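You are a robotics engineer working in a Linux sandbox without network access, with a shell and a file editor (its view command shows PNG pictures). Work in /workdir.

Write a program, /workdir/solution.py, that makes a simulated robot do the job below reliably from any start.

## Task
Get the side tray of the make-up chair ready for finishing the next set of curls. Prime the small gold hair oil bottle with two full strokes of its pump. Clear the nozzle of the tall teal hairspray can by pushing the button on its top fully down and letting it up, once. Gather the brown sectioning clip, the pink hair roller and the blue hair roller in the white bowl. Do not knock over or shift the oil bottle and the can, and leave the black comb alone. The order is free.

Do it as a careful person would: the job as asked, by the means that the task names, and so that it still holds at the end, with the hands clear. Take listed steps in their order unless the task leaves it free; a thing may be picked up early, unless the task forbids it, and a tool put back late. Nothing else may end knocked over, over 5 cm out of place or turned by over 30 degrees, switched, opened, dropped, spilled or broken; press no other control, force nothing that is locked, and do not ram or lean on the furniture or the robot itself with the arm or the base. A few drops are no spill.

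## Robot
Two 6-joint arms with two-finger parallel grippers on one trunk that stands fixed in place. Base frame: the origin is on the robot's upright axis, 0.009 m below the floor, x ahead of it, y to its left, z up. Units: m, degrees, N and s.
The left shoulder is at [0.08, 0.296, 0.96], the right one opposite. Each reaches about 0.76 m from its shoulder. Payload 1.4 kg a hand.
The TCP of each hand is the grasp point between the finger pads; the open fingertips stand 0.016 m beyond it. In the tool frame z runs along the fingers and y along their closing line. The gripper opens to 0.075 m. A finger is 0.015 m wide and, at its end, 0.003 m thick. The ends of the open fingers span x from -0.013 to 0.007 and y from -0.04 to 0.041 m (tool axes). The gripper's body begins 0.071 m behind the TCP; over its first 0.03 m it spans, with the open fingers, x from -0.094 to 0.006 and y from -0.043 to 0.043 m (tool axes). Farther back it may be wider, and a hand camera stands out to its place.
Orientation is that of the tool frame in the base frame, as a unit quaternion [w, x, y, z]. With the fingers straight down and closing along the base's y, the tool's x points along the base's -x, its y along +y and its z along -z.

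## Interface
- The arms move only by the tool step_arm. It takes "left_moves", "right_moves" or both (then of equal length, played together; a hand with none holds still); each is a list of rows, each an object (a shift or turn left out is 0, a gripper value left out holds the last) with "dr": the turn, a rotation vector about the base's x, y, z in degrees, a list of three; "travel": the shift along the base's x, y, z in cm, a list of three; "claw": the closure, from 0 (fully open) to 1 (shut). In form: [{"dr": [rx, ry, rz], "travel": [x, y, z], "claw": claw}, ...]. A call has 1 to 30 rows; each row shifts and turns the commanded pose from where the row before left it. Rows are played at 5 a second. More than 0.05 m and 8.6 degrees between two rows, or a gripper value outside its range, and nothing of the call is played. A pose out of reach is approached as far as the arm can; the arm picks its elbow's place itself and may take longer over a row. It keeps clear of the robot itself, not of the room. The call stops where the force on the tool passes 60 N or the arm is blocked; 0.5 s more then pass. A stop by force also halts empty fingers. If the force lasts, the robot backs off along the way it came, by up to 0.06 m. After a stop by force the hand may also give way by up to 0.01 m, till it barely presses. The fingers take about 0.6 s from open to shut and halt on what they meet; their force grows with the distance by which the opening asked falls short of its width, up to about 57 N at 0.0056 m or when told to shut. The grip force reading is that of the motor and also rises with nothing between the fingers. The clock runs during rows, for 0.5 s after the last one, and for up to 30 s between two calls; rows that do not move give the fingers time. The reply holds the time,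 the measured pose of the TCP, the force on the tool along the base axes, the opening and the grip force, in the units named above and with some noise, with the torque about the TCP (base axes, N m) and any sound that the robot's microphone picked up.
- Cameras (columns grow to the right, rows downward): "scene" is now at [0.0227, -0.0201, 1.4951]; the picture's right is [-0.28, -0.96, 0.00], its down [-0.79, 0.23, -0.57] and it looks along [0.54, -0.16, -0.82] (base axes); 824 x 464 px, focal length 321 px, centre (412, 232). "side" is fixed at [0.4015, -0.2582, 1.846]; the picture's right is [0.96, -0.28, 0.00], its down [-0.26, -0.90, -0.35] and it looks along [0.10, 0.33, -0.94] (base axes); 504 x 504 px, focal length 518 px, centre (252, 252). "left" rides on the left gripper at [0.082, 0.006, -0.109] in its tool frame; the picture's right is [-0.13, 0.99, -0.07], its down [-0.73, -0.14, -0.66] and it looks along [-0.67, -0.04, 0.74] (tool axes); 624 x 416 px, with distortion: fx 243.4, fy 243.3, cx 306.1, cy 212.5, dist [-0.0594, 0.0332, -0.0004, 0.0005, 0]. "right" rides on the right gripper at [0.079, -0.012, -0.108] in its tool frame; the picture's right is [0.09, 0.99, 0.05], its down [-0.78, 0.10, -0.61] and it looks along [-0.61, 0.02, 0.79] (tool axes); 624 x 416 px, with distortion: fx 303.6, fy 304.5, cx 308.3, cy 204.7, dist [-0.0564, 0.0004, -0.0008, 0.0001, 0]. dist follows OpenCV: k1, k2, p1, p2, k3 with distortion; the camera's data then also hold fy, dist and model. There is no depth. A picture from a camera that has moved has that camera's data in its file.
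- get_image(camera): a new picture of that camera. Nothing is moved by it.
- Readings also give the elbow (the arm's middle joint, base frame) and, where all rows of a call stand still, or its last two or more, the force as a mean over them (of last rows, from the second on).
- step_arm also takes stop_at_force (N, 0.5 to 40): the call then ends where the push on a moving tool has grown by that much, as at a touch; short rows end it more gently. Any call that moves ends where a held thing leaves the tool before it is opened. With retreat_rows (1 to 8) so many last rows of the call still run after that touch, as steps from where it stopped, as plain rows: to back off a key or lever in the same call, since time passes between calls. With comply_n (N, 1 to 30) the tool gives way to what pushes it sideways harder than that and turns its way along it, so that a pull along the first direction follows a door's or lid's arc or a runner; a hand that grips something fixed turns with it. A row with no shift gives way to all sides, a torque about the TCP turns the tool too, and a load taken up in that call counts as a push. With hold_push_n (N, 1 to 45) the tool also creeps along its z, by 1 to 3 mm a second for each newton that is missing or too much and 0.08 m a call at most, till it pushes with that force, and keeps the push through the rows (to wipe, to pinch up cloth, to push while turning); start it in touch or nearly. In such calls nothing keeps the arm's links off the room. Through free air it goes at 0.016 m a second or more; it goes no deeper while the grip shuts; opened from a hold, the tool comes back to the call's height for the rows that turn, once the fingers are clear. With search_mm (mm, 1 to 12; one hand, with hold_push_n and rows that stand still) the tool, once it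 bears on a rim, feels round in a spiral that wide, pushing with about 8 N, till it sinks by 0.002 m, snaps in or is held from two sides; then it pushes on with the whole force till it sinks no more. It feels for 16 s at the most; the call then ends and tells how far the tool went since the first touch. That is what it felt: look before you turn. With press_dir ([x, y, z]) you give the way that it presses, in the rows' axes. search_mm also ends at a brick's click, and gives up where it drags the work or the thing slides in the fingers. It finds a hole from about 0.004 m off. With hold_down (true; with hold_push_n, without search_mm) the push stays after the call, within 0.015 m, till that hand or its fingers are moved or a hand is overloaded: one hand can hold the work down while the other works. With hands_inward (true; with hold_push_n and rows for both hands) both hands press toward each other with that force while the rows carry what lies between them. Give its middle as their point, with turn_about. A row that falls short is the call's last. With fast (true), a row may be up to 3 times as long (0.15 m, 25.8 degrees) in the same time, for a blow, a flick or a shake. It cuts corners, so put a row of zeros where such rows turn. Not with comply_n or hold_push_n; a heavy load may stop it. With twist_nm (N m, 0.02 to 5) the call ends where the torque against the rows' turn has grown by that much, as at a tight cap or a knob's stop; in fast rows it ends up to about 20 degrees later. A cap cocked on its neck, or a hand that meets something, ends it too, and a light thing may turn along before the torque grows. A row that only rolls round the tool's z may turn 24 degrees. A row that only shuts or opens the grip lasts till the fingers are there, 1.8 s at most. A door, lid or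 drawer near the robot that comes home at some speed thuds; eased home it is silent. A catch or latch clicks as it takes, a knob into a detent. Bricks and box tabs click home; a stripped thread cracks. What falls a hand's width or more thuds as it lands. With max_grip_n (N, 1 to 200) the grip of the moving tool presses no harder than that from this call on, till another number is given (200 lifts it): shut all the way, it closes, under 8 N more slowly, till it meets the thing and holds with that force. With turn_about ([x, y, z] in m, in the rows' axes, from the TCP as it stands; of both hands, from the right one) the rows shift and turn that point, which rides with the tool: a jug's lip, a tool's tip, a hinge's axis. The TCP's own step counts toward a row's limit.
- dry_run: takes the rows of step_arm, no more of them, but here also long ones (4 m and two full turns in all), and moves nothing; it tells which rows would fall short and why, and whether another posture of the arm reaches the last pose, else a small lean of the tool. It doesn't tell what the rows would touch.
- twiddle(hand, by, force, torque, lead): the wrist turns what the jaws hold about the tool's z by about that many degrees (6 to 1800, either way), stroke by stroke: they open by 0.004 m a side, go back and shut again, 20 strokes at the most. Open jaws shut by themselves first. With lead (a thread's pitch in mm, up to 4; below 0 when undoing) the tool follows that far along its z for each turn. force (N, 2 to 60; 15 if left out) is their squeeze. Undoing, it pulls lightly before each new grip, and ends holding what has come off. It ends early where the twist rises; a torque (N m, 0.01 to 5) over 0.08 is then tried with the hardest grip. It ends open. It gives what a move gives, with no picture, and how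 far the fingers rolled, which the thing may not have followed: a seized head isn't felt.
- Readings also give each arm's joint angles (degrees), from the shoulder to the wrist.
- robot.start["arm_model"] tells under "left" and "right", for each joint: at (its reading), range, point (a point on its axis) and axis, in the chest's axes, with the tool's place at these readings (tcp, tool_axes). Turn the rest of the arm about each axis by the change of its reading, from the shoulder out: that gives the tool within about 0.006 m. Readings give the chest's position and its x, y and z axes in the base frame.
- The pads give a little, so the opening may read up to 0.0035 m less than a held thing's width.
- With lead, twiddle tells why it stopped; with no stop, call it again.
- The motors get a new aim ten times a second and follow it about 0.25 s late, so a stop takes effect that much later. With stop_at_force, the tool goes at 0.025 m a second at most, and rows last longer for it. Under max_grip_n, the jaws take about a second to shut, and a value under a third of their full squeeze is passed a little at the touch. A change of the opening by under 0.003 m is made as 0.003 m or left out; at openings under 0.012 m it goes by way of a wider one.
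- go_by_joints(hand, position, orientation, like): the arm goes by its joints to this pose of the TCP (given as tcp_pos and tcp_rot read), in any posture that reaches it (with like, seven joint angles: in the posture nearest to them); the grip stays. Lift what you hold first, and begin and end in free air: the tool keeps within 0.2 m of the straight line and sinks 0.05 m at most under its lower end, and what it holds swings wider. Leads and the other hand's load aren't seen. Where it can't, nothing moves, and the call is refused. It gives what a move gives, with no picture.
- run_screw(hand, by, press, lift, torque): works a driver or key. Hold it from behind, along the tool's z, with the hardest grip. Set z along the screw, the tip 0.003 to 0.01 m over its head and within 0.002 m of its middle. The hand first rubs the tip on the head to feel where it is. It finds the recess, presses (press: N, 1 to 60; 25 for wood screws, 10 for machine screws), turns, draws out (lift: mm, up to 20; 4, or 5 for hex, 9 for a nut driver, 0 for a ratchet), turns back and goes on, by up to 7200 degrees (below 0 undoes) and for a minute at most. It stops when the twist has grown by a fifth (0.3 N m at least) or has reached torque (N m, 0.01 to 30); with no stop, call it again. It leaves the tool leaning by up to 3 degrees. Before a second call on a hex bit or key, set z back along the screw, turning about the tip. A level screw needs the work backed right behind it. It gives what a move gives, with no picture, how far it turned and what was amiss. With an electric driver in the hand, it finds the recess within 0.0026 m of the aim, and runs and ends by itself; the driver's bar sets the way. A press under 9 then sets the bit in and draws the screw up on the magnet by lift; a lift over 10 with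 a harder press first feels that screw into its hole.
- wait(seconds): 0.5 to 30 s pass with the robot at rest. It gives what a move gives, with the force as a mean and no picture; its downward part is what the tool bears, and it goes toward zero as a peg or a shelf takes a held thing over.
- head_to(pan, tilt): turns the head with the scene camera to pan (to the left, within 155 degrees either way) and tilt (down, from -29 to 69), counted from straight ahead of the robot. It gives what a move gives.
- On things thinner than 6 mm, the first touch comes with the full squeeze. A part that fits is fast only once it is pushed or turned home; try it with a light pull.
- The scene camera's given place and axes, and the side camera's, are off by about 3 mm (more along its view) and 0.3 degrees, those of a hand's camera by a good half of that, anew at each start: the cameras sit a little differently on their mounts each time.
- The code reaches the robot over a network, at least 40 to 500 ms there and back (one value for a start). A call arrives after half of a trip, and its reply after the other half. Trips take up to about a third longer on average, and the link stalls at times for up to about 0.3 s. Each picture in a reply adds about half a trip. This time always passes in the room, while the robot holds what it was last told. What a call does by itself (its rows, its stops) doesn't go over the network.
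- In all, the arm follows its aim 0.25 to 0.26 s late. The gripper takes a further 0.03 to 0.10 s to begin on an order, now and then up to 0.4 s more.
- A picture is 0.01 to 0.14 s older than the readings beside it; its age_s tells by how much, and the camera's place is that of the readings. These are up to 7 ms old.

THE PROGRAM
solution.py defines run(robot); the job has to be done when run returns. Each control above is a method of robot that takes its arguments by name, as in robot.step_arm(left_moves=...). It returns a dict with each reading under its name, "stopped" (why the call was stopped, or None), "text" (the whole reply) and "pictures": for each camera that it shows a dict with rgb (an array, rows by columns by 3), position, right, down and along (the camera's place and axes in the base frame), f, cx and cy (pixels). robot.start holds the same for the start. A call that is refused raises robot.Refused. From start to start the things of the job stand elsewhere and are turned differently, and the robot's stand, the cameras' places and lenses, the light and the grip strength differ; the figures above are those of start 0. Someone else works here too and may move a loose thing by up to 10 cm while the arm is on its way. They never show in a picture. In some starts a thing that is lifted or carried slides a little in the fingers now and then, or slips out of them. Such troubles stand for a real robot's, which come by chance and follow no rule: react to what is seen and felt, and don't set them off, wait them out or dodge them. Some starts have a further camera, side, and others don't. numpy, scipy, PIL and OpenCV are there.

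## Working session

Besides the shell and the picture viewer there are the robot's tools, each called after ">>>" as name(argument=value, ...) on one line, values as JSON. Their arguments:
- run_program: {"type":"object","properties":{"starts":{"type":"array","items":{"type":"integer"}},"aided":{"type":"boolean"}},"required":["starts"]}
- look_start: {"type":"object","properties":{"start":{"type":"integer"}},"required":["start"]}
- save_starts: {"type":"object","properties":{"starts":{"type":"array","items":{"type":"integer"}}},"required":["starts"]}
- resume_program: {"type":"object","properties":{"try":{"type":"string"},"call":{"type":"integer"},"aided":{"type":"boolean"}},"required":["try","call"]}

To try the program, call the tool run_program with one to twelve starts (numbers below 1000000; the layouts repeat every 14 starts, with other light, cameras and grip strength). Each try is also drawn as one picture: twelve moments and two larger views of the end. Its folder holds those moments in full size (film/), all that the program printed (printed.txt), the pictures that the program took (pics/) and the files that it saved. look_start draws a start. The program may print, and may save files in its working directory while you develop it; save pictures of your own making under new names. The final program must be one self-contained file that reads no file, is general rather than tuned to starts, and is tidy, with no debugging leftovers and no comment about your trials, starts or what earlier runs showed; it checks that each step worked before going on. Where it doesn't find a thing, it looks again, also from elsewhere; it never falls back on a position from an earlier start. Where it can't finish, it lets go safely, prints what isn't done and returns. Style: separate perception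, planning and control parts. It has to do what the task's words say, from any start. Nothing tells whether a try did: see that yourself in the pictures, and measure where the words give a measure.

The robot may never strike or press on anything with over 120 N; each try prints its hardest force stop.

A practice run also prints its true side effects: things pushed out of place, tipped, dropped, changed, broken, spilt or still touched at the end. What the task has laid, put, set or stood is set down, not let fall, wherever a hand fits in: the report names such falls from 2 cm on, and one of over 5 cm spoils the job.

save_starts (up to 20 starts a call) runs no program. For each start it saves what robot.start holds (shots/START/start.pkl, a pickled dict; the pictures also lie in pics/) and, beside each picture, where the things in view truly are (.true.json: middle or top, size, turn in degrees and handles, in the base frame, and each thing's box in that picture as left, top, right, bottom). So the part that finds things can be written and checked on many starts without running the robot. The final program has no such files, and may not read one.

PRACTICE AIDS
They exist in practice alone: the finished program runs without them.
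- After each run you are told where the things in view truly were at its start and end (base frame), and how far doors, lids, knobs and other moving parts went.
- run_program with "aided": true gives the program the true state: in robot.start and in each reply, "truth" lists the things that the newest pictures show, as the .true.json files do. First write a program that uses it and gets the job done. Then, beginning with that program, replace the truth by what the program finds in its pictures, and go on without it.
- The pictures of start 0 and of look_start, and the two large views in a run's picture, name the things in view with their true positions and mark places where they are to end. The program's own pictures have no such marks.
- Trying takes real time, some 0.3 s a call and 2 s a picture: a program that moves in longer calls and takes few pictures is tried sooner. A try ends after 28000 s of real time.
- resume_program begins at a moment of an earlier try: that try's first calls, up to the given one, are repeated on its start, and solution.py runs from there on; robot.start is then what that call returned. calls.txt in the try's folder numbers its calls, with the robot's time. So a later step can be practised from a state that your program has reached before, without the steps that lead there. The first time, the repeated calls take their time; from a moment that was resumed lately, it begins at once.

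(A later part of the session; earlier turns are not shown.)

```bash
cd /workdir && wc -l src/*.py && cat build.sh && cat src/00_head.py src/10_shapes.py src/12_arm_model.py
```

```text
  128 src/00_head.py
  228 src/10_shapes.py
  145 src/12_arm_model.py
  322 src/20_vision.py
  158 src/25_scene.py
  226 src/30_planning.py
  209 src/40_control.py
  306 src/50_task.py
 1722 total
#!/bin/bash
cd /workdir; cat src/*.py > sol.py; cat sol.py exp/dev.py > soldev.py
if [ "$1" = final ]; then cp sol.py solution.py; else cp soldev.py solution.py; fi
"""Readies the side tray of the make-up chair.

Gives the oil bottle's pump two full strokes, pushes the hairspray button down once and
gathers both hair rollers and the sectioning clip in the bowl.

The parts of this file, in order: geometry, shapes, perception, planning, control, task.
Lengths are in metres and angles in radians, in the base frame unless said otherwise.
"""

import copy
from collections import namedtuple
from dataclasses import dataclass, replace

import cv2
import numpy as np
from scipy.linalg import block_diag
from scipy.spatial.transform import Rotation

# ======================================================================================
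# Geometry
# ======================================================================================

DEG = np.pi / 180
EX, EY, UP = np.eye(3)


def norm(vectors):
    return np.linalg.norm(vectors, axis=-1)


def unit(vectors):
    return vectors / np.maximum(norm(vectors), 1e-12)[..., None]


def dot(a, b):
    return (a * b).sum(-1)


def xyz(x, y, z):
    return np.stack(np.broadcast_arrays(x, y, z), -1).astype(float)


def heading(angle):
    return xyz(np.cos(angle), np.sin(angle), 0)


def bearing(vectors):
    return np.arctan2(vectors[..., 1], vectors[..., 0])


def ramp(value, zero, one):
    return np.clip((value - zero) / (one - zero), 0, 1)


def turn(axis, angle):
    """Rotation matrices about one unit axis, for any array of angles."""
    cross = np.cross(np.eye(3), axis)
    angle = np.asarray(angle, float)[..., None, None]
    return np.eye(3) + np.sin(angle) * cross + (1 - np.cos(angle)) * (cross @ cross)


def inverse(rotations):
    return np.swapaxes(rotations, -1, -2)


def rotate(rotations, vectors):
    return (rotations @ vectors[..., None])[..., 0]


def rotation_vector(rotations):
    return Rotation.from_matrix(rotations).as_rotvec()


def turn_between(pose, other):
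    return rotation_vector(other.rotation @ inverse(pose.rotation))


def combinations(*values):
    """One flat array for each argument; together they run through all combinations."""
    return [grid.ravel() for grid in np.meshgrid(*values, indexing="ij")]


def along_lines(corners, spacing):
    """Evenly spaced points on a polyline, and its direction at each."""
    corners = np.asarray(corners, float)
    points, tangents = [], []
    for a, b in zip(corners[:-1], corners[1:]):
        count = max(1, round(norm(b - a) / spacing))
        points.append(a + np.outer((np.arange(count) + 0.5) / count, b - a))
        tangents.append(np.tile(unit(b - a), (count, 1)))
    return np.vstack(points), np.vstack(tangents)


def segment_distance(points, a, b):
    share = np.clip((points - a) @ (b - a) / max((b - a) @ (b - a), 1e-12), 0, 1)
    return norm(points - a - share[..., None] * (b - a))


def box_distance(points, half_size):
    """Signed distance from a box around the origin, in any number of dimensions."""
    excess = np.abs(points) - half_size
    return norm(np.maximum(excess, 0)) + np.minimum(excess.max(-1), 0)


class Pose(namedtuple("Pose", "position rotation")):
    """The place and the turn of a frame, or an array of many."""

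    def to_base(self, points):
        return self.position[..., None, :] + points @ inverse(self.rotation)

    def to_own(self, points):
        return (points - self.position[..., None, :]) @ self.rotation

    def shifted(self, shift):
        return Pose(self.position + shift, self.rotation)

    def carrying(self, other):
        """The pose of something that has the other pose within this frame."""
        return Pose(self.position + rotate(self.rotation, other.position),
                    self.rotation @ other.rotation)

    def inverted(self):
        return Pose(-rotate(inverse(self.rotation), self.position), inverse(self.rotation))

    def pick(self, index):
        return Pose(self.position[index], self.rotation[index])


# ======================================================================================
# Shapes: what the things look like, each in its own frame
# ======================================================================================

Outline = namedtuple("Outline", "points tangents visible")


class Wire:
    """Lines that look the same from everywhere."""

    def __init__(self, points, tangents):
        self.points, self.tangents = points, tangents

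    def outline(self, eye):
        return Outline(self.points, self.tangents, np.ones(len(self.points), bool))

    def hides(self, points, eye):
        return np.zeros(points.shape[:-1], bool)


class Prism(Wire):
    """An anticlockwise polygon, drawn out along z."""

    def __init__(self, corners, height, spacing):
        points, tangents = along_lines([(x, y, 0) for x, y in corners + corners[:1]], spacing)
        super().__init__(np.vstack([points + UP * height / 2, points - UP * height / 2]),
                         np.vstack([tangents, tangents]))

    def outline(self, eye):
        facing = dot(np.cross(self.tangents, UP), unit(eye[..., None, :] - self.points)) > 0.1
        return Outline(self.points, self.tangents, facing | (self.points[:, 2] > 0))


class Turned:
    """A solid of revolution.

    Each row of the profile holds a radius, its place along the axis, the number of outline
    points on that circle, and their number on the wall from there to the next row.
    """

    def __init__(self, profile, axes=np.eye(3)):
        self.radii, self.levels, on_circle, on_wall = np.array(profile).T
        self.axes = axes
        walls, circles = [], []
        for i, (radius, level) in enumerate(zip(self.radii, self.levels)):
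            for k in range(int(on_circle[i])):
                circles.append((radius, level, 2 * np.pi * (k + 0.5) / on_circle[i]))
            for k in range(int(on_wall[i])):
                wider, higher = self.radii[i + 1] - radius, self.levels[i + 1] - level
                share = (k + 0.5) / on_wall[i]
                walls += [(radius + share * wider, level + share * higher, wider / higher, side)
                          for side in (-1, 1)]
        self.walls, self.circles = np.array(walls).T, np.array(circles).T

    def outline(self, eye):
        local = (eye @ self.axes)[..., None, :]
        radius, level, slope, side = self.walls
        cosine = (radius + slope * (local[..., 2] - level)) / norm(local[..., :2])
        out = heading(bearing(local) + side * np.arccos(np.clip(cosine, -1, 1)))
        points = [out * radius[:, None] + np.outer(level, UP)]
        tangents = [out * slope[:, None] + UP]
        radius, level, angle = self.circles
        out = heading(bearing(local) + angle)
        points.append(out * radius[:, None] + np.outer(level, UP))
        tangents.append(np.cross(UP, out))
        exists = np.concatenate([np.abs(cosine) < 0.99, np.ones(out.shape[:-1], bool)], -1)
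        points = np.concatenate(points, -2) @ self.axes.T
        tangents = np.concatenate(tangents, -2) @ self.axes.T
        return Outline(points, tangents, exists & ~self.hides(points, eye))

    def hides(self, points, eye):
        sight = unit(eye[..., None, :] - points) @ self.axes
        points = points @ self.axes
        hidden = np.zeros(sight.shape[:-1], bool)
        for distance in np.geomspace(0.002, 0.25, 20):
            probe = points + distance * sight
            radius = np.interp(probe[..., 2], self.levels, self.radii, 0, 0)
            hidden |= np.hypot(probe[..., 0], probe[..., 1]) < radius - 0.0002
        return hidden


class Vessel(Turned):
    """An upright solid of revolution that is hollow and open at the top."""

    def hides(self, points, eye):
        wall = np.interp(points[..., 2], self.levels, self.radii, 0, 0)
        sight = eye[..., None, :] - points
        at_rim = points + sight * (self.levels[-1] - points[..., 2:]) / sight[..., 2:]
        return np.where(norm(points[..., :2]) < wall - 0.0005,
                        norm(at_rim[..., :2]) > self.radii[-1], super().hides(points, eye))


@dataclass(frozen=True, eq=False)
class Kind:
    """What is known of a thing before it is seen."""

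    name: str
    shape: object
    tint: tuple = None          # its colour, as log(red / green) and log(blue / green)
    tinted: np.ndarray = None   # points that show in that colour; white if there is none
    rods: tuple = ()            # capsules (end, end, radius) that enclose it
    lift: float = 0.0           # height of its frame over what it rests on
    yaws: tuple = (0.0,)        # turns that have to be tried in a search
    width: float = 0.0          # between the fingers
    bright_line: bool = False   # its outline is a bright line instead of an edge


TRAY_HALF = np.array([0.245, 0.130])
TRAY_CORNER = 0.031
TRAY_WALL = 0.0235
TRAY_HEIGHTS = np.arange(0.68, 0.89, 0.02)
# The chair's side next to the tray, as capsules in the tray's frame, and its backrest.
ARMREST = ((-0.165, 0.151, 0.134), (0.205, 0.151, 0.226), 0.024)
BACK_POST = ((-0.271, 0.151, 0.25), (-0.28, 0.151, 0.45), 0.024)
CHAIR_RODS = (ARMREST, BACK_POST,
              ((-0.25, 0.151, 0.15), (-0.165, 0.151, 0.134), 0.022),
              ((-0.26, 0.151, -0.1), (-0.268, 0.151, 0.25), 0.026),
              ((0.205, 0.151, 0.226), (0.268, 0.151, 0.21), 0.022),
              ((0.272, 0.151, -0.1), (0.272, 0.151, 0.2), 0.022),
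              ((-0.25, 0.146, 0.015), (0.25, 0.146, 0.015), 0.012))
BACKREST = ((-0.29, 0.43, 0.35), (0.03, 0.26, 0.12))
# The inside of the bowl, as heights by radius.
BOWL_RADII = np.array([0.0, 0.034, 0.045, 0.053, 0.060, 0.063, 0.065])
BOWL_HEIGHTS = np.array([0.005, 0.005, 0.011, 0.018, 0.031, 0.045, 0.060])


def tray_rim():
    corners = []
    for quarter, signs in enumerate([(1, 1), (-1, 1), (-1, -1), (1, -1)]):
        centre = np.append((TRAY_HALF - TRAY_CORNER) * signs, TRAY_WALL)
        angles = (quarter + np.linspace(0, 1, 7)) * np.pi / 2
        corners.extend(centre + TRAY_CORNER * heading(angles))
    return Wire(*along_lines(corners + corners[:1], 0.009))


def roller(name, radius, tint):
    half = 0.0315
    shape = Turned([(radius, -half, 14, 10), (radius, half, 14, 0)], turn(EY, np.pi / 2))
    tinted = xyz(*combinations(np.linspace(-0.026, 0.026, 5), [-0.6 * radius, 0.6 * radius], [0]))
    rods = (((radius / 2 - half, 0, 0), (half - radius / 2, 0, 0), radius + 0.001),)
    return Kind(name, shape, tint, tinted, rods, lift=radius + 0.001,
                yaws=tuple(np.arange(0, 180, 15) * DEG), width=2 * radius + 0.002)


def sectioning_clip():
    half = [(-0.0535, -0.0028), (0.019, -0.0065), (0.0525, -0.0135), (0.0535, -0.0105),
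            (0.024, -0.004)]
    shape = Prism(half + [(x, -y) for x, y in reversed(half)], 0.012, 0.008)
    plate = along_lines([(-0.05, 0.001, 0.006), (0.019, 0.005, 0.006), (0.052, 0.012, 0.006)],
                        0.008)[0]
    rods = (((-0.048, 0, 0), (0.02, 0, 0), 0.0065), ((0.02, 0, 0), (0.049, 0.008, 0), 0.0065),
            ((0.02, 0, 0), (0.049, -0.008, 0), 0.0065))
    return Kind("brown sectioning clip", shape, (0.12, -0.05),
                np.vstack([plate, plate * (1, -1, 1)]), rods, lift=0.0065,
                yaws=tuple(np.arange(0, 360, 6) * DEG), width=0.011)


TRAY = Kind("tray", tray_rim(), rods=CHAIR_RODS, bright_line=True)
BLUE_ROLLER = roller("blue hair roller", 0.0165, (-0.25, 0.09))
PINK_ROLLER = roller("pink hair roller", 0.0125, (0.25, 0.09))
CLIP = sectioning_clip()
BOWL = Kind("white bowl",
            Vessel([(0.036, 0, 0, 2), (0.056, 0.015, 0, 4), (0.063, 0.03, 0, 4),
                    (0.066, 0.045, 0, 2), (0.068, 0.0595, 44, 0)]),
            tinted=0.05 * heading(np.arange(16) * np.pi / 8) + 0.05 * UP)
CAN = Kind("teal hairspray can",
           Turned([(0.0274, 0, 16, 16), (0.0274, 0.2, 0, 2), (0.0262, 0.207, 0, 2),
                   (0.0214, 0.215, 0, 2), (0.0155, 0.2214, 0, 0), (0.017, 0.2215, 16, 2),
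                   (0.017, 0.227, 16, 0), (0.0095, 0.2271, 0, 5), (0.0087, 0.2458, 12, 0)]),
           (-0.15, 0.0), xyz(0, 0, np.linspace(0.09, 0.2, 12)),
           (((0, 0, 0), (0, 0, 0.2), 0.028), ((0, 0, 0.2), (0, 0, 0.237), 0.011)))
BOTTLE = Kind("gold hair oil bottle",
              Turned([(0.023, 0, 16, 10), (0.0206, 0.0905, 12, 0), (0.0136, 0.094, 14, 6),
                      (0.0136, 0.1165, 20, 0), (0.0079, 0.1166, 0, 6), (0.0077, 0.140, 14, 0)]),
              (0.09, -0.16), xyz(0, 0, np.linspace(0.01, 0.12, 12)),
              (((0, 0, 0), (0, 0, 0.085), 0.024), ((0, 0, 0.09), (0, 0, 0.127), 0.015)))
STANDING = (CAN, BOTTLE, BOWL)
LOOSE = (BLUE_ROLLER, PINK_ROLLER, CLIP)
BULKY = (*STANDING, BLUE_ROLLER, PINK_ROLLER)       # can be told from as far off as the head


@dataclass(frozen=True)
class Plunger:
    """The part on top of a bottle or can that is pushed down."""

    name: str
    kind: Kind
    top: float          # its height at rest
    stroke: float
    strokes: int        # how many the task asks for
    force_step: float   # N by which the push grows between two looks
    most_force: float

    def top_of(self, thing):
        return thing.position + thing.scale * self.top * UP


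PUMP = Plunger("oil pump", BOTTLE, top=0.140, stroke=0.007, strokes=2,
               force_step=7.0, most_force=46.0)
BUTTON = Plunger("hairspray button", CAN, top=0.2446, stroke=0.003, strokes=1,
                 force_step=4.0, most_force=20.0)


@dataclass(frozen=True, eq=False)
class Thing:
    """A kind of thing at a place. Position and yaw may be arrays of many places."""

    kind: Kind
    position: np.ndarray
    yaw: float = 0.0
    scale: float = 1.0

    def to_base(self, points):
        return self.position[..., None, :] + self.scale * points @ inverse(turn(UP, self.yaw))

    def to_own(self, points):
        return rotate(turn(UP, -self.yaw), points - self.position) / self.scale

    def changed(self, change):
        """The thing after a change of x, y, z, yaw and scale."""
        return Thing(self.kind, self.position + change[:3], self.yaw + change[3],
                     self.scale + change[4])

    def rods(self):
        return [(*self.to_base(np.array([a, b])), radius * self.scale)
                for a, b, radius in self.kind.rods]


# The arm's joints: swing, shoulder, elbow, wrist pitch, wrist yaw, roll. Each turns about its
# axis and carries a link to the next; the last link ends at the TCP.
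ARM_BASES = {"left": np.array([0.06, 0.3, 0.96]), "right": np.array([0.06, -0.3, 0.96])}
JOINT_AXES = np.array([UP, EY, EY, EY, EX, UP])
LINKS = np.array([(0.02, 0, 0), (0, 0, 0.264), (-0.06, 0, 0.245), (0, 0, 0.074), (0, 0, 0),
                  (0.044, 0, 0.1663)])
JOINT_LOW = np.array([-120, -80, 36, -82, -80, -112]) * DEG
JOINT_HIGH = np.array([120, 110, 160, 82, 80, 112]) * DEG
JOINT_RESERVE = np.array([5, 5, 12, 5, 5, 5]) * DEG     # beyond these limits, for corrections
STIFFNESS = np.array([80, 80, 80, 10, 10, 10])          # N m per radian that a joint trails its aim
FLEX = 0.056            # the links give by this share of the joints' trail, unseen in the readings
# An arm counts as blocked if a call ends with the hand much farther behind its aim than this,
HAND_TRAIL, HAND_TURN_TRAIL = 0.205, 35 * DEG
# or if a joint is farther behind than this for over half a second.
JOINT_TRAIL = 28.5 * DEG
ROBOT_PLATE = ((0.04, 0, 0.86), (0.13, 0.46, 0.035))    # middle and half size


def chain(side, joints):
    """The places of the six joints and the TCP, and the frame that follows each joint."""
    places = [np.broadcast_to(ARM_BASES[side], joints.shape[:-1] + (3,))]
    frames = [np.eye(3)]
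    for i, (axis, link) in enumerate(zip(JOINT_AXES, LINKS)):
        frames.append(frames[-1] @ turn(axis, joints[..., i]))
        places.append(places[-1] + frames[-1] @ link)
    return np.stack(places, -2), np.stack(frames[1:], -3)


def pose_at(side, joints):
    places, frames = chain(side, joints)
    return Pose(places[..., -1, :], frames[..., -1, :, :])


def joints_at(side, pose):
    """The joints for a pose, elbow up. Out of reach, the elbow comes out beyond its limit."""
    wrist = pose.position - pose.rotation @ LINKS[5] - ARM_BASES[side]
    swing = bearing(wrist)
    local = turn(UP, -swing) @ pose.rotation
    pitch = np.arctan2(local[..., 0, 2], local[..., 2, 2]) % (2 * np.pi)
    out = norm(wrist[..., :2]) - LINKS[0, 0] - LINKS[3, 2] * np.sin(pitch)
    up = wrist[..., 2] - LINKS[3, 2] * np.cos(pitch)
    upper, fore = norm(LINKS[1:3])
    cosine = (out ** 2 + up ** 2 - upper ** 2 - fore ** 2) / (2 * upper * fore)
    bend = np.arccos(np.clip(cosine, -1, 1))
    shoulder = np.arctan2(out, up) - np.arctan2(fore * np.sin(bend), upper + fore * np.cos(bend))
    elbow = bend - np.arctan2(LINKS[2, 0], LINKS[2, 2])
    return np.stack([swing, shoulder, elbow, pitch - shoulder - elbow,
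                     -np.arcsin(np.clip(local[..., 1, 2], -1, 1)),
                     np.arctan2(local[..., 1, 0], local[..., 1, 1])], -1)


def levers(side, joints, point):
    """How a point of the tool frame moves with each joint: one row for each joint."""
    places, frames = chain(side, joints)
    place = places[..., -1:, :] + rotate(frames[..., -1:, :, :], point)
    return np.cross(rotate(frames, JOINT_AXES), place - places[..., :-1, :])


def joints_near(side, joints, pose):
    """The joints, changed a little to give a pose that is close to theirs."""
    now = pose_at(side, joints)
    axes = rotate(chain(side, joints)[1], JOINT_AXES)
    slopes = np.hstack([levers(side, joints, np.zeros(3)), 0.1 * axes])
    lack = np.append(pose.position - now.position, 0.1 * turn_between(now, pose))
    return joints + np.linalg.solve(slopes @ slopes.T + 0.03 ** 2 * np.eye(6), slopes @ lack)


def trail_per_newton(side, joints, point):
    """By how much each joint trails its aim when a point of the tool pushes down."""
    return -levers(side, joints, point)[..., 2] / STIFFNESS


def push_limits(side, joints, point):
    """The hardest downward push that a call may end with, and the hardest within a call."""
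    trail = trail_per_newton(side, joints, point)[..., None]
    shift = norm((trail * levers(side, joints, np.zeros(3))).sum(-2))
    twist = norm((trail * rotate(chain(side, joints)[1], JOINT_AXES)).sum(-2))
    passing = JOINT_TRAIL / np.abs(trail).max((-2, -1))
    return np.min([HAND_TRAIL / shift, HAND_TURN_TRAIL / twist, 0.9 * passing], 0), passing


def tool_rotation(direction, tilt, roll=0.0):
    """Fingers that point down, swung forward by the tilt toward a compass direction."""
    return turn(UP, direction) @ turn(EY, np.pi - tilt) @ turn(UP, roll)


def beads(corners, radius, spacing):
    """Balls along a polyline, as rows of x, y, z and radius."""
    centres = np.vstack([corners[0], along_lines(corners, spacing)[0]])
    return np.column_stack([centres, np.full(len(centres), radius)])


FULL_OPENING = 0.075
# A finger's parts are given for the one on the tool's +y side, with the gripper shut.
FINGER_END = xyz(*combinations([-0.005, 0.0062], [0, 0.003], [0.016]))
FINGER_TIP = np.array([0.0005, 0.003, 0.0167])
FINGER_EDGE = np.array([(0, 0.0294, -0.045), (0.004, 0.0093, -0.0084), (0.0062, 0.003, 0.016),
                        (0.0062, 0, 0.016), (-0.0049, 0, 0.016), (-0.0408, 0, -0.035)])
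FINGER_HULL = np.array([(0.007, -0.001, 0.018), (0.007, 0.005, 0.018), (-0.01, -0.001, 0.016),
                        (-0.06, -0.001, -0.05), (-0.06, 0.034, -0.055), (0, 0.033, -0.043),
                        (0, 0.035, -0.075)])
PALM_HULL = xyz(*combinations([-0.05, 0.002], [-0.06, 0.06], [-0.058, -0.12]))
FINGER_BALLS = np.vstack([
    beads([(0.004, 0.001, 0.014), (0.002, 0.007, -0.008), (-0.002, 0.028, -0.046)], 0.0025, 0.008),
    beads([(-0.004, 0.001, 0.013), (-0.038, 0.005, -0.036), (-0.07, 0.008, -0.058)], 0.004, 0.012),
    beads([(-0.022, 0.01, -0.025), (-0.022, 0.024, -0.055)], 0.005, 0.012),
    beads([(-0.005, 0.024, -0.056), (-0.005, 0.024, -0.068), (-0.1, 0.018, -0.07)], 0.009, 0.016)])
PALM_BALLS = np.vstack([
    beads([(-0.006, 0.038, -0.085), (-0.088, 0.036, -0.085), (-0.088, -0.036, -0.085),
           (-0.006, -0.038, -0.085), (-0.006, 0.038, -0.085)], 0.015, 0.02),
    beads([(-0.044, 0, -0.115), (-0.044, 0, -0.19)], 0.038, 0.03),
    beads([(0.01, 0, -0.118), (0.06, 0, -0.118)], 0.015, 0.025),
    (0.089, 0, -0.118, 0.028)])
LINK_BALLS = {1: beads([(0, 0, 0.264), (0, 0, 0.05)], 0.055, 0.06),
              2: beads([(-0.06, 0, 0), (-0.06, 0, 0.245)], 0.05, 0.05),
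              3: beads([(-0.08, 0, 0.065), (-0.06, 0, 0.01), (0, 0, 0), (0, 0, 0.07)], 0.046, 0.04)}
NO_LOAD = np.empty((0, 4))


def both_fingers(rows, opening):
    """A finger's points or balls at this opening, and those of the other finger."""
    one, other = rows.copy(), rows.copy()
    one[:, 1] += opening / 2
    other[:, 1] = -one[:, 1]
    return one, other


def arm_rods(side, joints):
    """A few capsules that enclose an arm, for the other one to keep away from."""
    places, frames = chain(side, joints)
    palm, camera = Pose(places[-1], frames[-1]).to_base(xyz([-0.04, 0.085], 0, [-0.06, -0.118]))
    return [(places[1], places[2], 0.06), (places[2], places[3], 0.08), (places[3], palm, 0.085),
            (palm, camera, 0.035)]


def arm_balls(side, joints, opening, load=NO_LOAD):
    """Centres and radii of balls that stand for the arm, the hand and what it holds."""
    places, frames = chain(side, joints)
    hand = np.vstack([*both_fingers(FINGER_BALLS, opening), PALM_BALLS, load])
    groups = {**LINK_BALLS, 5: hand + (*LINKS[5], 0)}
    centres = [Pose(places[..., link, :], frames[..., link, :, :]).to_base(balls[:, :3])
               for link, balls in groups.items()]
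    return np.concatenate(centres, -2), np.vstack(list(groups.values()))[:, 3]
```

```bash
cd /workdir && cat src/20_vision.py
```

```text
# ======================================================================================
# Perception: outlines of the known shapes are matched to the edges in a picture
# ======================================================================================

EDGE_STEP = 0.07        # change of log brightness per pixel that counts as half an edge
DIRECTIONS = 12
SEEN_SCORE = 0.5        # from this match score on, a thing counts as seen


def sample(image, pixels):
    flat = pixels.reshape(-1, pixels.shape[-2], 2).astype(np.float32)
    values = cv2.remap(image, flat, None, cv2.INTER_LINEAR, borderMode=cv2.BORDER_REPLICATE)
    return values.reshape(pixels.shape[:-1] + image.shape[2:])


def saturate(step):
    return step ** 2 / (step ** 2 + EDGE_STEP ** 2)


class View:
    """A picture with its camera. Pixels that show the robot are marked as covered."""

    def __init__(self, picture):
        self.rgb = np.asarray(picture["rgb"], np.float32)
        self.eye = np.array(picture["position"], float)
        axes = np.array([picture["right"], picture["down"], picture["along"]], float).T
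        self.axes = Rotation.from_matrix(axes).as_matrix()
        self.focal = np.array([picture["f"], picture.get("fy", picture["f"])])
        self.centre = np.array([picture["cx"], picture["cy"]]) - 0.5
        self.distortion = np.array(picture.get("dist", np.zeros(5)), float)
        self.tone = cv2.GaussianBlur(np.log(self.rgb + 30), (0, 0), 0.7)
        colour = np.log(cv2.GaussianBlur(self.rgb, (0, 0), 0.8) + 10)
        self.chroma = np.ascontiguousarray(colour[..., ::2] - colour[..., 1:2])
        self.brightness = colour.mean(-1)
        self.grey, self.dark = np.zeros(2), float(np.median(self.brightness))
        self.covered = np.ones(self.rgb.shape[:2], np.uint8)
        self.covered[3:-3, 3:-3] = 0
        self.edge_maps = {}

    def project(self, points):
        local = (points - self.eye) @ self.axes
        depth = np.maximum(local[..., 2], 1e-4)
        x, y = np.clip(local[..., 0] / depth, -3, 3), np.clip(local[..., 1] / depth, -3, 3)
        k1, k2, p1, p2, k3 = self.distortion
        square = np.minimum(x * x + y * y, 3)
        gain = 1 + square * (k1 + square * (k2 + square * k3))
        bent = [x * gain + 2 * p1 * x * y + p2 * (square + 2 * x * x),
                y * gain + 2 * p2 * x * y + p1 * (square + 2 * y * y)]
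        return np.stack(bent, -1) * self.focal + self.centre

    def project_lines(self, points, ahead):
        """The pixels of points on lines, and the lines' normals in the picture."""
        pixels = self.project(points)
        return pixels, unit(self.project(ahead) - pixels)[..., ::-1] * (1, -1)

    def placed(self, eye, axes):
        """The same picture with its camera thought elsewhere."""
        view = copy.copy(self)
        view.eye, view.axes = eye, axes
        return view

    def without(self, things):
        """The same picture with these things covered."""
        view = copy.copy(self)
        view.covered = self.covered.copy()
        for thing in things:
            view.cover_hull(thing.to_base(thing.kind.shape.outline(thing.to_own(self.eye)).points))
        return view

    def index(self, pixels):
        rows, columns = self.covered.shape
        whole = np.rint(pixels).astype(int)
        return np.clip(whole[..., 1], 0, rows - 1), np.clip(whole[..., 0], 0, columns - 1)

    def shows(self, pixels):
        return self.covered[self.index(pixels)] == 0

    def cover_hull(self, points):
        cv2.fillConvexPoly(self.covered, cv2.convexHull(self.project(points).astype(np.int32)), 1)

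    def cover_balls(self, centres, radii):
        around = unit(xyz(*combinations(*[(-1, 0, 1)] * 3)))
        for centre, radius in zip(centres, radii):
            if (centre - self.eye) @ self.axes[:, 2] > 1.5 * radius:
                self.cover_hull(centre + radius * around)

    def balance(self, tray):
        """Takes the tray's floor as the measure of grey and of dark."""
        x, y = combinations(np.linspace(-0.9, 0.9, 40), np.linspace(-0.85, 0.85, 20))
        pixels = self.project(tray.to_base(xyz(x * TRAY_HALF[0], y * TRAY_HALF[1], 0)))
        pixels = pixels[self.shows(pixels) & (sample(self.rgb, pixels).max(-1) < 225)]
        if len(pixels) > 60:
            self.grey = np.median(sample(self.chroma, pixels), 0)
            self.dark = np.percentile(sample(self.brightness, pixels), 30)

    def tinted(self, pixels, tint):
        """How far these pixels have the tint, from 0 to 1. No tint stands for white."""
        chroma = sample(self.chroma, pixels) - self.grey
        if tint is None:
            light = ramp(sample(self.brightness, pixels) - self.dark, 0.1, 0.5)
            return light * ramp(norm(chroma), 0.35, 0.2)
        tint = np.array(tint)
        strength = ramp(chroma @ tint / (tint @ tint), 0.15, 0.8)
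        return strength * ramp(unit(chroma) @ unit(tint), 0.65, 0.88)

    def edge_map(self, slack):
        """For each direction, how clear an edge there is within slack pixels."""
        if slack not in self.edge_maps:
            tone = cv2.GaussianBlur(self.tone, (0, 0), 0.3 + 0.2 * slack)
            across, down = (cv2.Sobel(tone, -1, *order, scale=1 / 8) for order in ((1, 0), (0, 1)))
            xx, xy, yy = dot(across, across), dot(across, down), dot(down, down)
            disc = cv2.getStructuringElement(cv2.MORPH_ELLIPSE, (2 * slack + 1,) * 2)
            clarity = saturate(np.sqrt(xx + yy) * (1 + 0.1 * slack))
            maps = []
            for cos, sin, _ in heading(np.arange(DIRECTIONS) * np.pi / DIRECTIONS).tolist():
                share = (cos * cos * xx + 2 * cos * sin * xy + sin * sin * yy) / (xx + yy + 1e-9)
                spread = cv2.dilate(clarity * ramp(share, 0.75, 0.95), disc)
                maps.append(cv2.GaussianBlur(spread, (0, 0), 0.3 + 0.4 * slack))
            self.edge_maps[slack] = np.stack(maps, -1)
        return self.edge_maps[slack]

    def edge_at(self, pixels, normals, slack):
        direction = np.rint(bearing(normals) * DIRECTIONS / np.pi).astype(int) % DIRECTIONS
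        return self.edge_map(slack)[(*self.index(pixels), direction)]

    def edges_across(self, pixels, normals, reach, bright_line):
        """The edges along each normal: their distances from the pixel and their clarity."""
        steps = np.arange(-reach - 2.5, reach + 2.6, 0.5)
        line = pixels[:, None] + steps[:, None] * normals[:, None]
        beside = normals[:, None, ::-1] * (1, -1)
        tone = sum(sample(self.tone, line + k * beside) for k in (-1, 0, 1)) / 3
        ridge = np.maximum(2 * tone[:, 4:-4] - tone[:, :-8] - tone[:, 8:], 0).mean(-1) / 4
        step = np.where(bright_line[:, None], ridge, norm(tone[:, 5:-3] - tone[:, 3:-5]))
        before, here, after = step[:, :-2], step[:, 1:-1], step[:, 2:]
        peak = (here > before) & (here >= after)
        fraction = peak * (before - after) / np.minimum(before - 2 * here + after, -1e-9)
        return steps[5:-5] + fraction / 4, peak * saturate(here)


def traced(view, thing, others=()):
    """A thing's outline: its own points, their pixels and normals, and which of them show."""
    points, tangents, visible = thing.kind.shape.outline(thing.to_own(view.eye))
    in_base = thing.to_base(points)
    pixels, normals = view.project_lines(in_base, thing.to_base(points + 1e-4 * tangents))
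    shown = visible & view.shows(pixels) & ~screened(view, in_base, thing, others)
    return points, pixels, normals, np.broadcast_to(visible, shown.shape), shown


def screened(view, points, thing, others):
    """Which points of a thing lie behind other things."""
    hidden = np.zeros(points.shape[:-1], bool)
    for other in others:
        if other.kind is not thing.kind:
            hidden |= other.kind.shape.hides(other.to_own(points), other.to_own(view.eye))
    return hidden


def edge_score(view, thing, others=(), slack=1):
    """How much of the outline lies on edges, and the share of it that is in view."""
    _, pixels, normals, visible, shown = traced(view, thing, others)
    found = (view.edge_at(pixels, normals, slack) * shown).sum(-1)
    count, full = shown.sum(-1), visible.sum(-1)
    return found / np.maximum(count, 0.5 * full), count / full


def tint_score(view, thing, others=()):
    points = thing.to_base(thing.kind.tinted)
    pixels = view.project(points)
    shown = view.shows(pixels) & ~screened(view, points, thing, others)
    found = (view.tinted(pixels, thing.kind.tint) * shown).sum(-1)
    return found / np.maximum(shown.sum(-1), 0.4 * shown.shape[-1])


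def match_score(view, thing, others=(), slack=1):
    edges = edge_score(view, thing, others, slack)[0]
    return edges ** 0.65 * (0.1 + 0.9 * tint_score(view, thing, others)) ** 0.35


Fit = namedtuple("Fit", "values covariance support")


def fit_outlines(arrange, covariance, widths, first=None, others=()):
    """Finds the values for which the outlines lie best on the picture's edges.

    arrange(values) gives the view and the things for some values, which are expected
    around zero with the given covariance. Edges attract over the given widths in turn.
    """
    root = np.linalg.cholesky(covariance)
    identity = np.eye(len(root))
    state = np.zeros(len(root)) if first is None else np.linalg.solve(root, first)
    information, support = identity, 0.0
    for width in widths:
        view, things = arrange(root @ state)
        traces = [traced(view, thing, [*things, *others]) for thing in things]
        own = [points[shown] for points, _, _, _, shown in traces]
        normals = np.vstack([normals[shown] for _, _, normals, _, shown in traces])
        if len(normals) < 8:
            break

        def pixels_for(trial):
            moved_view, moved = arrange(root @ trial)
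            return moved_view.project(np.vstack([t.to_base(p) for t, p in zip(moved, own)]))

        pixels = pixels_for(state)
        slopes = np.stack([dot(pixels_for(state + 0.01 * e) - pixels, normals) / 0.01
                           for e in identity], 1)
        lines = np.repeat([thing.kind.bright_line for thing in things], [len(p) for p in own])
        distances, clarity = view.edges_across(pixels, normals, int(3 * width + 2), lines)
        step = np.zeros(len(state))
        for _ in range(8):
            pull = clarity * np.exp(-0.5 * ((distances - (slopes @ step)[:, None]) / width) ** 2)
            total = pull.sum(1)
            goal = dot(pull, distances) / (total + 1e-9)
            trust = total / (total + 0.15) / (2 * width ** 2)
            information = slopes.T @ (slopes * trust[:, None]) + identity
            step = np.linalg.solve(information, slopes.T @ (trust * goal) - state)
        state = state + step
        support = np.minimum(total, 1).sum() - 0.5 * state @ state
    return Fit(root @ state, root @ np.linalg.inv(information) @ root.T, support)


def spread(*deviations):
    return np.diag(np.square(deviations))


def refine(view, thing, others=(), height_doubt=1e-5):
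    """The thing moved so that its outline fits the picture closely."""
    fit = fit_outlines(lambda change: (view, [thing.changed(change)]),
                       spread(0.006, 0.006, height_doubt, 0.15, 1e-5), (2, 1.4, 1, 0.8),
                       others=others)
    return thing.changed(fit.values)


def distinct_best(scores, places, apart, count):
    """Indices of the highest scores whose places lie at least so far apart."""
    scores, chosen = scores.astype(float), []
    while len(chosen) < count and np.isfinite(scores).any():
        chosen.append(int(scores.argmax()))
        scores[norm(places - places[chosen[-1]]) < apart] = -np.inf
    return chosen


def free_places(kind, tray, others):
    """The places on the tray, and in the bowl, where a thing of this kind could be."""
    x, y = combinations(*(np.arange(0.01 - half, half - 0.008, 0.005) for half in TRAY_HALF))
    places = tray.to_base(xyz(x, y, kind.lift))
    for other in others:
        if other.kind is BOWL:
            radii = norm((places - other.position)[:, :2])
            inside = places[(radii < 0.035) & (kind in LOOSE)]
            places = np.vstack([places[radii > 0.055], inside + 0.008 * UP, inside + 0.025 * UP])
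    for a, b, radius in (rod for other in others for rod in other.rods()):
        places = places[segment_distance(places, a, b) > radius]
    return places


def search_tray(view, kind, tray, others):
    """Tries every free place; gives the best match for a kind and its score."""
    places = free_places(kind, tray, others)
    slack = int(np.clip(round(0.0025 * view.focal[0] / (view.eye[2] - tray.position[2])), 1, 4))
    index, yaws = combinations(np.arange(len(places)), kind.yaws)
    places, rest = places[index], view.without([t for t in others if t.kind is not BOWL])
    batches = np.array_split(np.arange(len(index)), len(index) // 5000 + 1)
    scores = np.concatenate([match_score(rest, Thing(kind, places[b], yaws[b]), slack=slack)
                             for b in batches])
    poses = np.hstack([places, 0.02 * heading(yaws)])
    raised = places[:, 2] > tray.position[2] + kind.lift + 0.002
    found = [refine(view, Thing(kind, places[i], yaws[i]), others, 0.006 if raised[i] else 1e-5)
             for i in distinct_best(scores, poses, 0.009, 8)]
    scores = [match_score(view, thing, others) for thing in found]
    return found[int(np.argmax(scores))], max(scores)


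def rim_candidates(view):
    """Places where bright lines, seen as from above, run like the tray's rim."""
    cell, corner, size = 0.005, np.array([-0.1, -0.9]), 115
    light = view.tone.mean(-1)
    lines = saturate(np.maximum(light - cv2.GaussianBlur(light, (0, 0), 2), 0) / 2)
    x, y = np.meshgrid(corner[0] + np.arange(520) * cell / 2, corner[1] + np.arange(720) * cell / 2)
    yaws = np.arange(0, 180, 2) * DEG
    stencils = np.zeros((len(yaws), size, size), np.float32)
    for stencil, yaw in zip(stencils, yaws):
        rim = (TRAY.shape.points @ turn(UP, yaw).T)[:, :2] / cell + size // 2
        cv2.polylines(stencil, [np.rint(rim).astype(np.int32)], True, 1)
        stencil /= stencil.sum()
    found = []
    for height in TRAY_HEIGHTS:
        pixels = view.project(xyz(x, y, height + TRAY_WALL))
        plan = cv2.GaussianBlur(sample(lines, pixels) * view.shows(pixels), (0, 0), 1.5)[::2, ::2]
        plan = plan - cv2.GaussianBlur(plan, (0, 0), 3)
        for stencil, yaw in zip(stencils, yaws):
            _, score, _, at = cv2.minMaxLoc(cv2.matchTemplate(plan, stencil, cv2.TM_CCORR))
            found.append((score, *(corner + (np.array(at) + size // 2) * cell), height, yaw))
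    found = np.array(found)
    return [Thing(TRAY, found[i, 1:4], found[i, 4])
            for i in distinct_best(found[:, 0], found[:, 1:4], 0.015, 5)]


def chair_score(view, tray):
    """How well the chair's armrest and back post show where this tray implies them."""
    scores = []
    for a, b, radius in tray.rods()[:2]:
        points, tangents = along_lines([a, b], 0.01)
        for side in (-radius, radius):
            edge = points + side * unit(np.cross(tangents, view.eye - points))
            scores.append(view.edge_at(*view.project_lines(edge, edge + 1e-4 * tangents), 3).mean())
    return np.mean(scores)


def find_tray(view):
    """The tray, with its y axis toward the chair, or None."""
    doubt = spread(0.02, 0.02, 0.02, 0.05, 1e-5)
    fits = [(fit_outlines(lambda change: (view, [guess.changed(change)]), doubt,
                          (2.5, 1.8, 1.2, 0.8, 0.6)), guess) for guess in rim_candidates(view)]
    fit, guess = max(fits, key=lambda pair: pair[0].support)
    if fit.support < 0.35 * len(TRAY.shape.points):
        return None
    tray = guess.changed(fit.values)
    return max((tray, replace(tray, yaw=tray.yaw - np.pi)),
               key=lambda way: chair_score(view, way) + 0.2 * (way.to_own(view.eye)[1] < 0))
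```

```bash
cd /workdir && cat src/25_scene.py
```

```text
class Scene:
    """Where the tray and the things on it were last seen, and how surely.

    A thing is missing if it has not been found yet or is no longer where it was.
    """

    def __init__(self, tray):
        self.tray = tray
        self.things, self.doubts = {}, {TRAY: spread(*[1e-5] * 5)}
        self.missing = set(STANDING + LOOSE)

    def others(self, *kinds):
        return [thing for kind, thing in self.things.items() if kind not in kinds]

    def in_bowl(self, kind):
        if kind not in LOOSE or kind not in self.things or BOWL not in self.things:
            return False
        offset = self.things[kind].position - self.things[BOWL].position
        return norm(offset[:2]) < 0.045 and offset[2] < BOWL_HEIGHTS[-1] + 0.005

    def note(self, thing):
        """Enters a thing that was newly found or put down. A bowl takes its contents along."""
        if thing.kind is BOWL:
            for kind in filter(self.in_bowl, LOOSE):
                shift = thing.position - self.things[BOWL].position
                self.things[kind] = self.things[kind].changed(np.append(shift, (0, 0)))
        self.things[thing.kind] = thing
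        height_doubt = 0.005 if self.in_bowl(thing.kind) else 1e-5
        self.doubts[thing.kind] = spread(0.004, 0.004, height_doubt, 0.12, 0.015)
        self.missing.discard(thing.kind)

    def search(self, view, kinds=STANDING + LOOSE):
        """Looks for the missing things in a picture; gives the kinds that were found."""
        view.balance(self.tray)
        wanted = [kind for kind in kinds if kind in self.missing]
        for kind in wanted:
            thing, score = search_tray(view, kind, self.tray, self.others(*self.missing))
            if score >= SEEN_SCORE:
                self.note(thing)
        return set(wanted) - self.missing

    def confirm(self, view, fitted, doubts):
        """Takes over the fitted things that the picture bears out; gives their kinds."""
        seen = set()
        for thing, doubt in zip(fitted, doubts):
            score, share = edge_score(view, thing, fitted, slack=2)
            if score >= SEEN_SCORE:
                self.things[thing.kind] = thing
                self.doubts[thing.kind] = doubt + spread(0.0015, 0.0015, 0, 0.04, 0)
                self.missing.discard(thing.kind)
                seen.add(thing.kind)
            elif share > 0.5 and score < 0.8 * SEEN_SCORE and not self.in_bowl(thing.kind):
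                self.missing.add(thing.kind)
        return seen


class HandEye:
    """Learns from a hand's pictures how far the hand is from where its joints read.

    The error is an offset of each of the six joints and a shift of the whole arm.
    """

    def __init__(self, side, joints, opening, picture):
        self.side, self.joints = side, joints
        self.error = np.zeros(9)
        # The joints' offsets are of some degrees, yet the TCP is off by far less than that implies.
        arms = levers(side, self.joints, np.zeros(3))
        offsets = np.linalg.inv(np.eye(6) / (3 * DEG) ** 2 + arms @ arms.T / 0.009 ** 2)
        self.covariance = block_diag(offsets, spread(0.004, 0.004, 0.006))
        self.located = False
        view = View(picture)
        self.given_mount = pose_at(side, joints).inverted().carrying(Pose(view.eye, view.axes))
        self.mount = self.fitted_mount(view, opening)

    def fitted_mount(self, view, opening):
        """The camera's place on the hand, shifted till the fingers show where they should."""
        lines = [along_lines(edge, 0.003) for edge in both_fingers(FINGER_EDGE, opening)]
        fingers = Thing(Kind("fingers", Wire(*map(np.vstack, zip(*lines)))), np.zeros(3))
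        fit = fit_outlines(lambda shift: (view.placed(*self.given_mount.shifted(shift)), [fingers]),
                           spread(0.0015, 0.0015, 0.0015), (3, 2, 1.4, 1))
        return self.given_mount.shifted(fit.values)

    def true_pose(self, joints, change=0.0):
        error = self.error + change
        return pose_at(self.side, joints + error[..., :6]).shifted(error[..., 6:])

    def joints_for(self, pose):
        """The joint readings at which the hand truly has this pose."""
        return joints_at(self.side, pose.shifted(-self.error[6:])) - self.error[:6]

    def balls(self, joints, opening, load=NO_LOAD):
        centres, radii = arm_balls(self.side, joints + self.error[:6], opening, load)
        return centres + self.error[6:], radii

    def camera(self, change=0.0):
        return self.true_pose(self.joints, change).carrying(self.mount)

    def read_pose(self, view):
        """The hand's pose as the joints read it when a picture was taken."""
        return Pose(view.eye, view.axes).carrying(self.given_mount.inverted())

    def take(self, view, joints, opening, load):
        """A new view placed where the camera is thought to be, with hand and load covered."""
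        play = np.array([0.3, 0.2, 0.2, 0.3, 0.3, 0.3]) * DEG
        self.covariance[:6, :6] += spread(*(play + 0.035 * np.abs(joints - self.joints)))
        self.joints = joints
        view = view.placed(*self.mount)
        for hull in (*both_fingers(FINGER_HULL, opening), PALM_HULL):
            view.cover_hull(hull)
        view.cover_balls(load[:, :3], load[:, 3] + 0.003)
        return view.placed(*self.camera())

    def likely_changes(self, view, things):
        """A coarse random search for changes of the error that lay the outlines on edges."""
        points, ahead = [], []
        for thing in things:
            own, tangents, visible = thing.kind.shape.outline(thing.to_own(view.eye))
            visible = visible & ~screened(view, thing.to_base(own), thing, things)
            points.append(thing.to_base(own[visible]))
            ahead.append(thing.to_base((own + 1e-4 * tangents)[visible]))
        points, ahead = np.vstack(points), np.vstack(ahead)
        centred = view.placed(np.zeros(3), np.eye(3))
        random = np.random.default_rng(0)
        best = np.zeros((1, 9))
        for count, size, slack in ((400, 1.2, 4), (400, 0.4, 2)) if self.located else (
                (5000, 1.1, 7), (2000, 0.3, 4), (1500, 0.12, 2)):
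            changes = best[np.arange(count) % len(best)]
            changes = changes + size * random.multivariate_normal(np.zeros(9), self.covariance, count)
            cameras = self.camera(changes)
            pixels, normals = centred.project_lines(cameras.to_own(points), cameras.to_own(ahead))
            scores = dot(view.edge_at(pixels, normals, slack) - 0.3, view.shows(pixels))
            scores -= 0.5 * dot(changes @ np.linalg.inv(self.covariance), changes)
            best = changes[np.argsort(-scores)[:count // 50]]
        return best[:1]

    def learn(self, view, scene):
        """Fits the hand and the known things to a view at once; gives the kinds seen."""
        things = [*scene.things.values(), scene.tray]

        def arrange(values):
            return (view.placed(*self.camera(values[:9])),
                    [thing.changed(c) for thing, c in zip(things, values[9:].reshape(-1, 5))])

        doubt = block_diag(self.covariance, *(scene.doubts[thing.kind] for thing in things))
        firsts = [None] + [np.pad(change, (0, len(doubt) - 9))
                           for change in self.likely_changes(view, things)]
        fit = max((fit_outlines(arrange, doubt, (3.5, 2.5, 1.7, 1.2, 1), first) for first in firsts),
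                  key=lambda result: result.support)
        fitted_view, fitted = arrange(fit.values)
        scores = [edge_score(fitted_view, thing, fitted, slack=2)[0] for thing in fitted]
        if sum(score >= SEEN_SCORE for score in scores) < (1 if self.located else 3):
            return set()
        self.error, self.covariance = self.error + fit.values[:9], fit.covariance[:9, :9]
        self.located = True
        doubts = [fit.covariance[i:i + 5, i:i + 5] for i in range(9, len(doubt), 5)]
        return scene.confirm(fitted_view, fitted[:-1], doubts)
```

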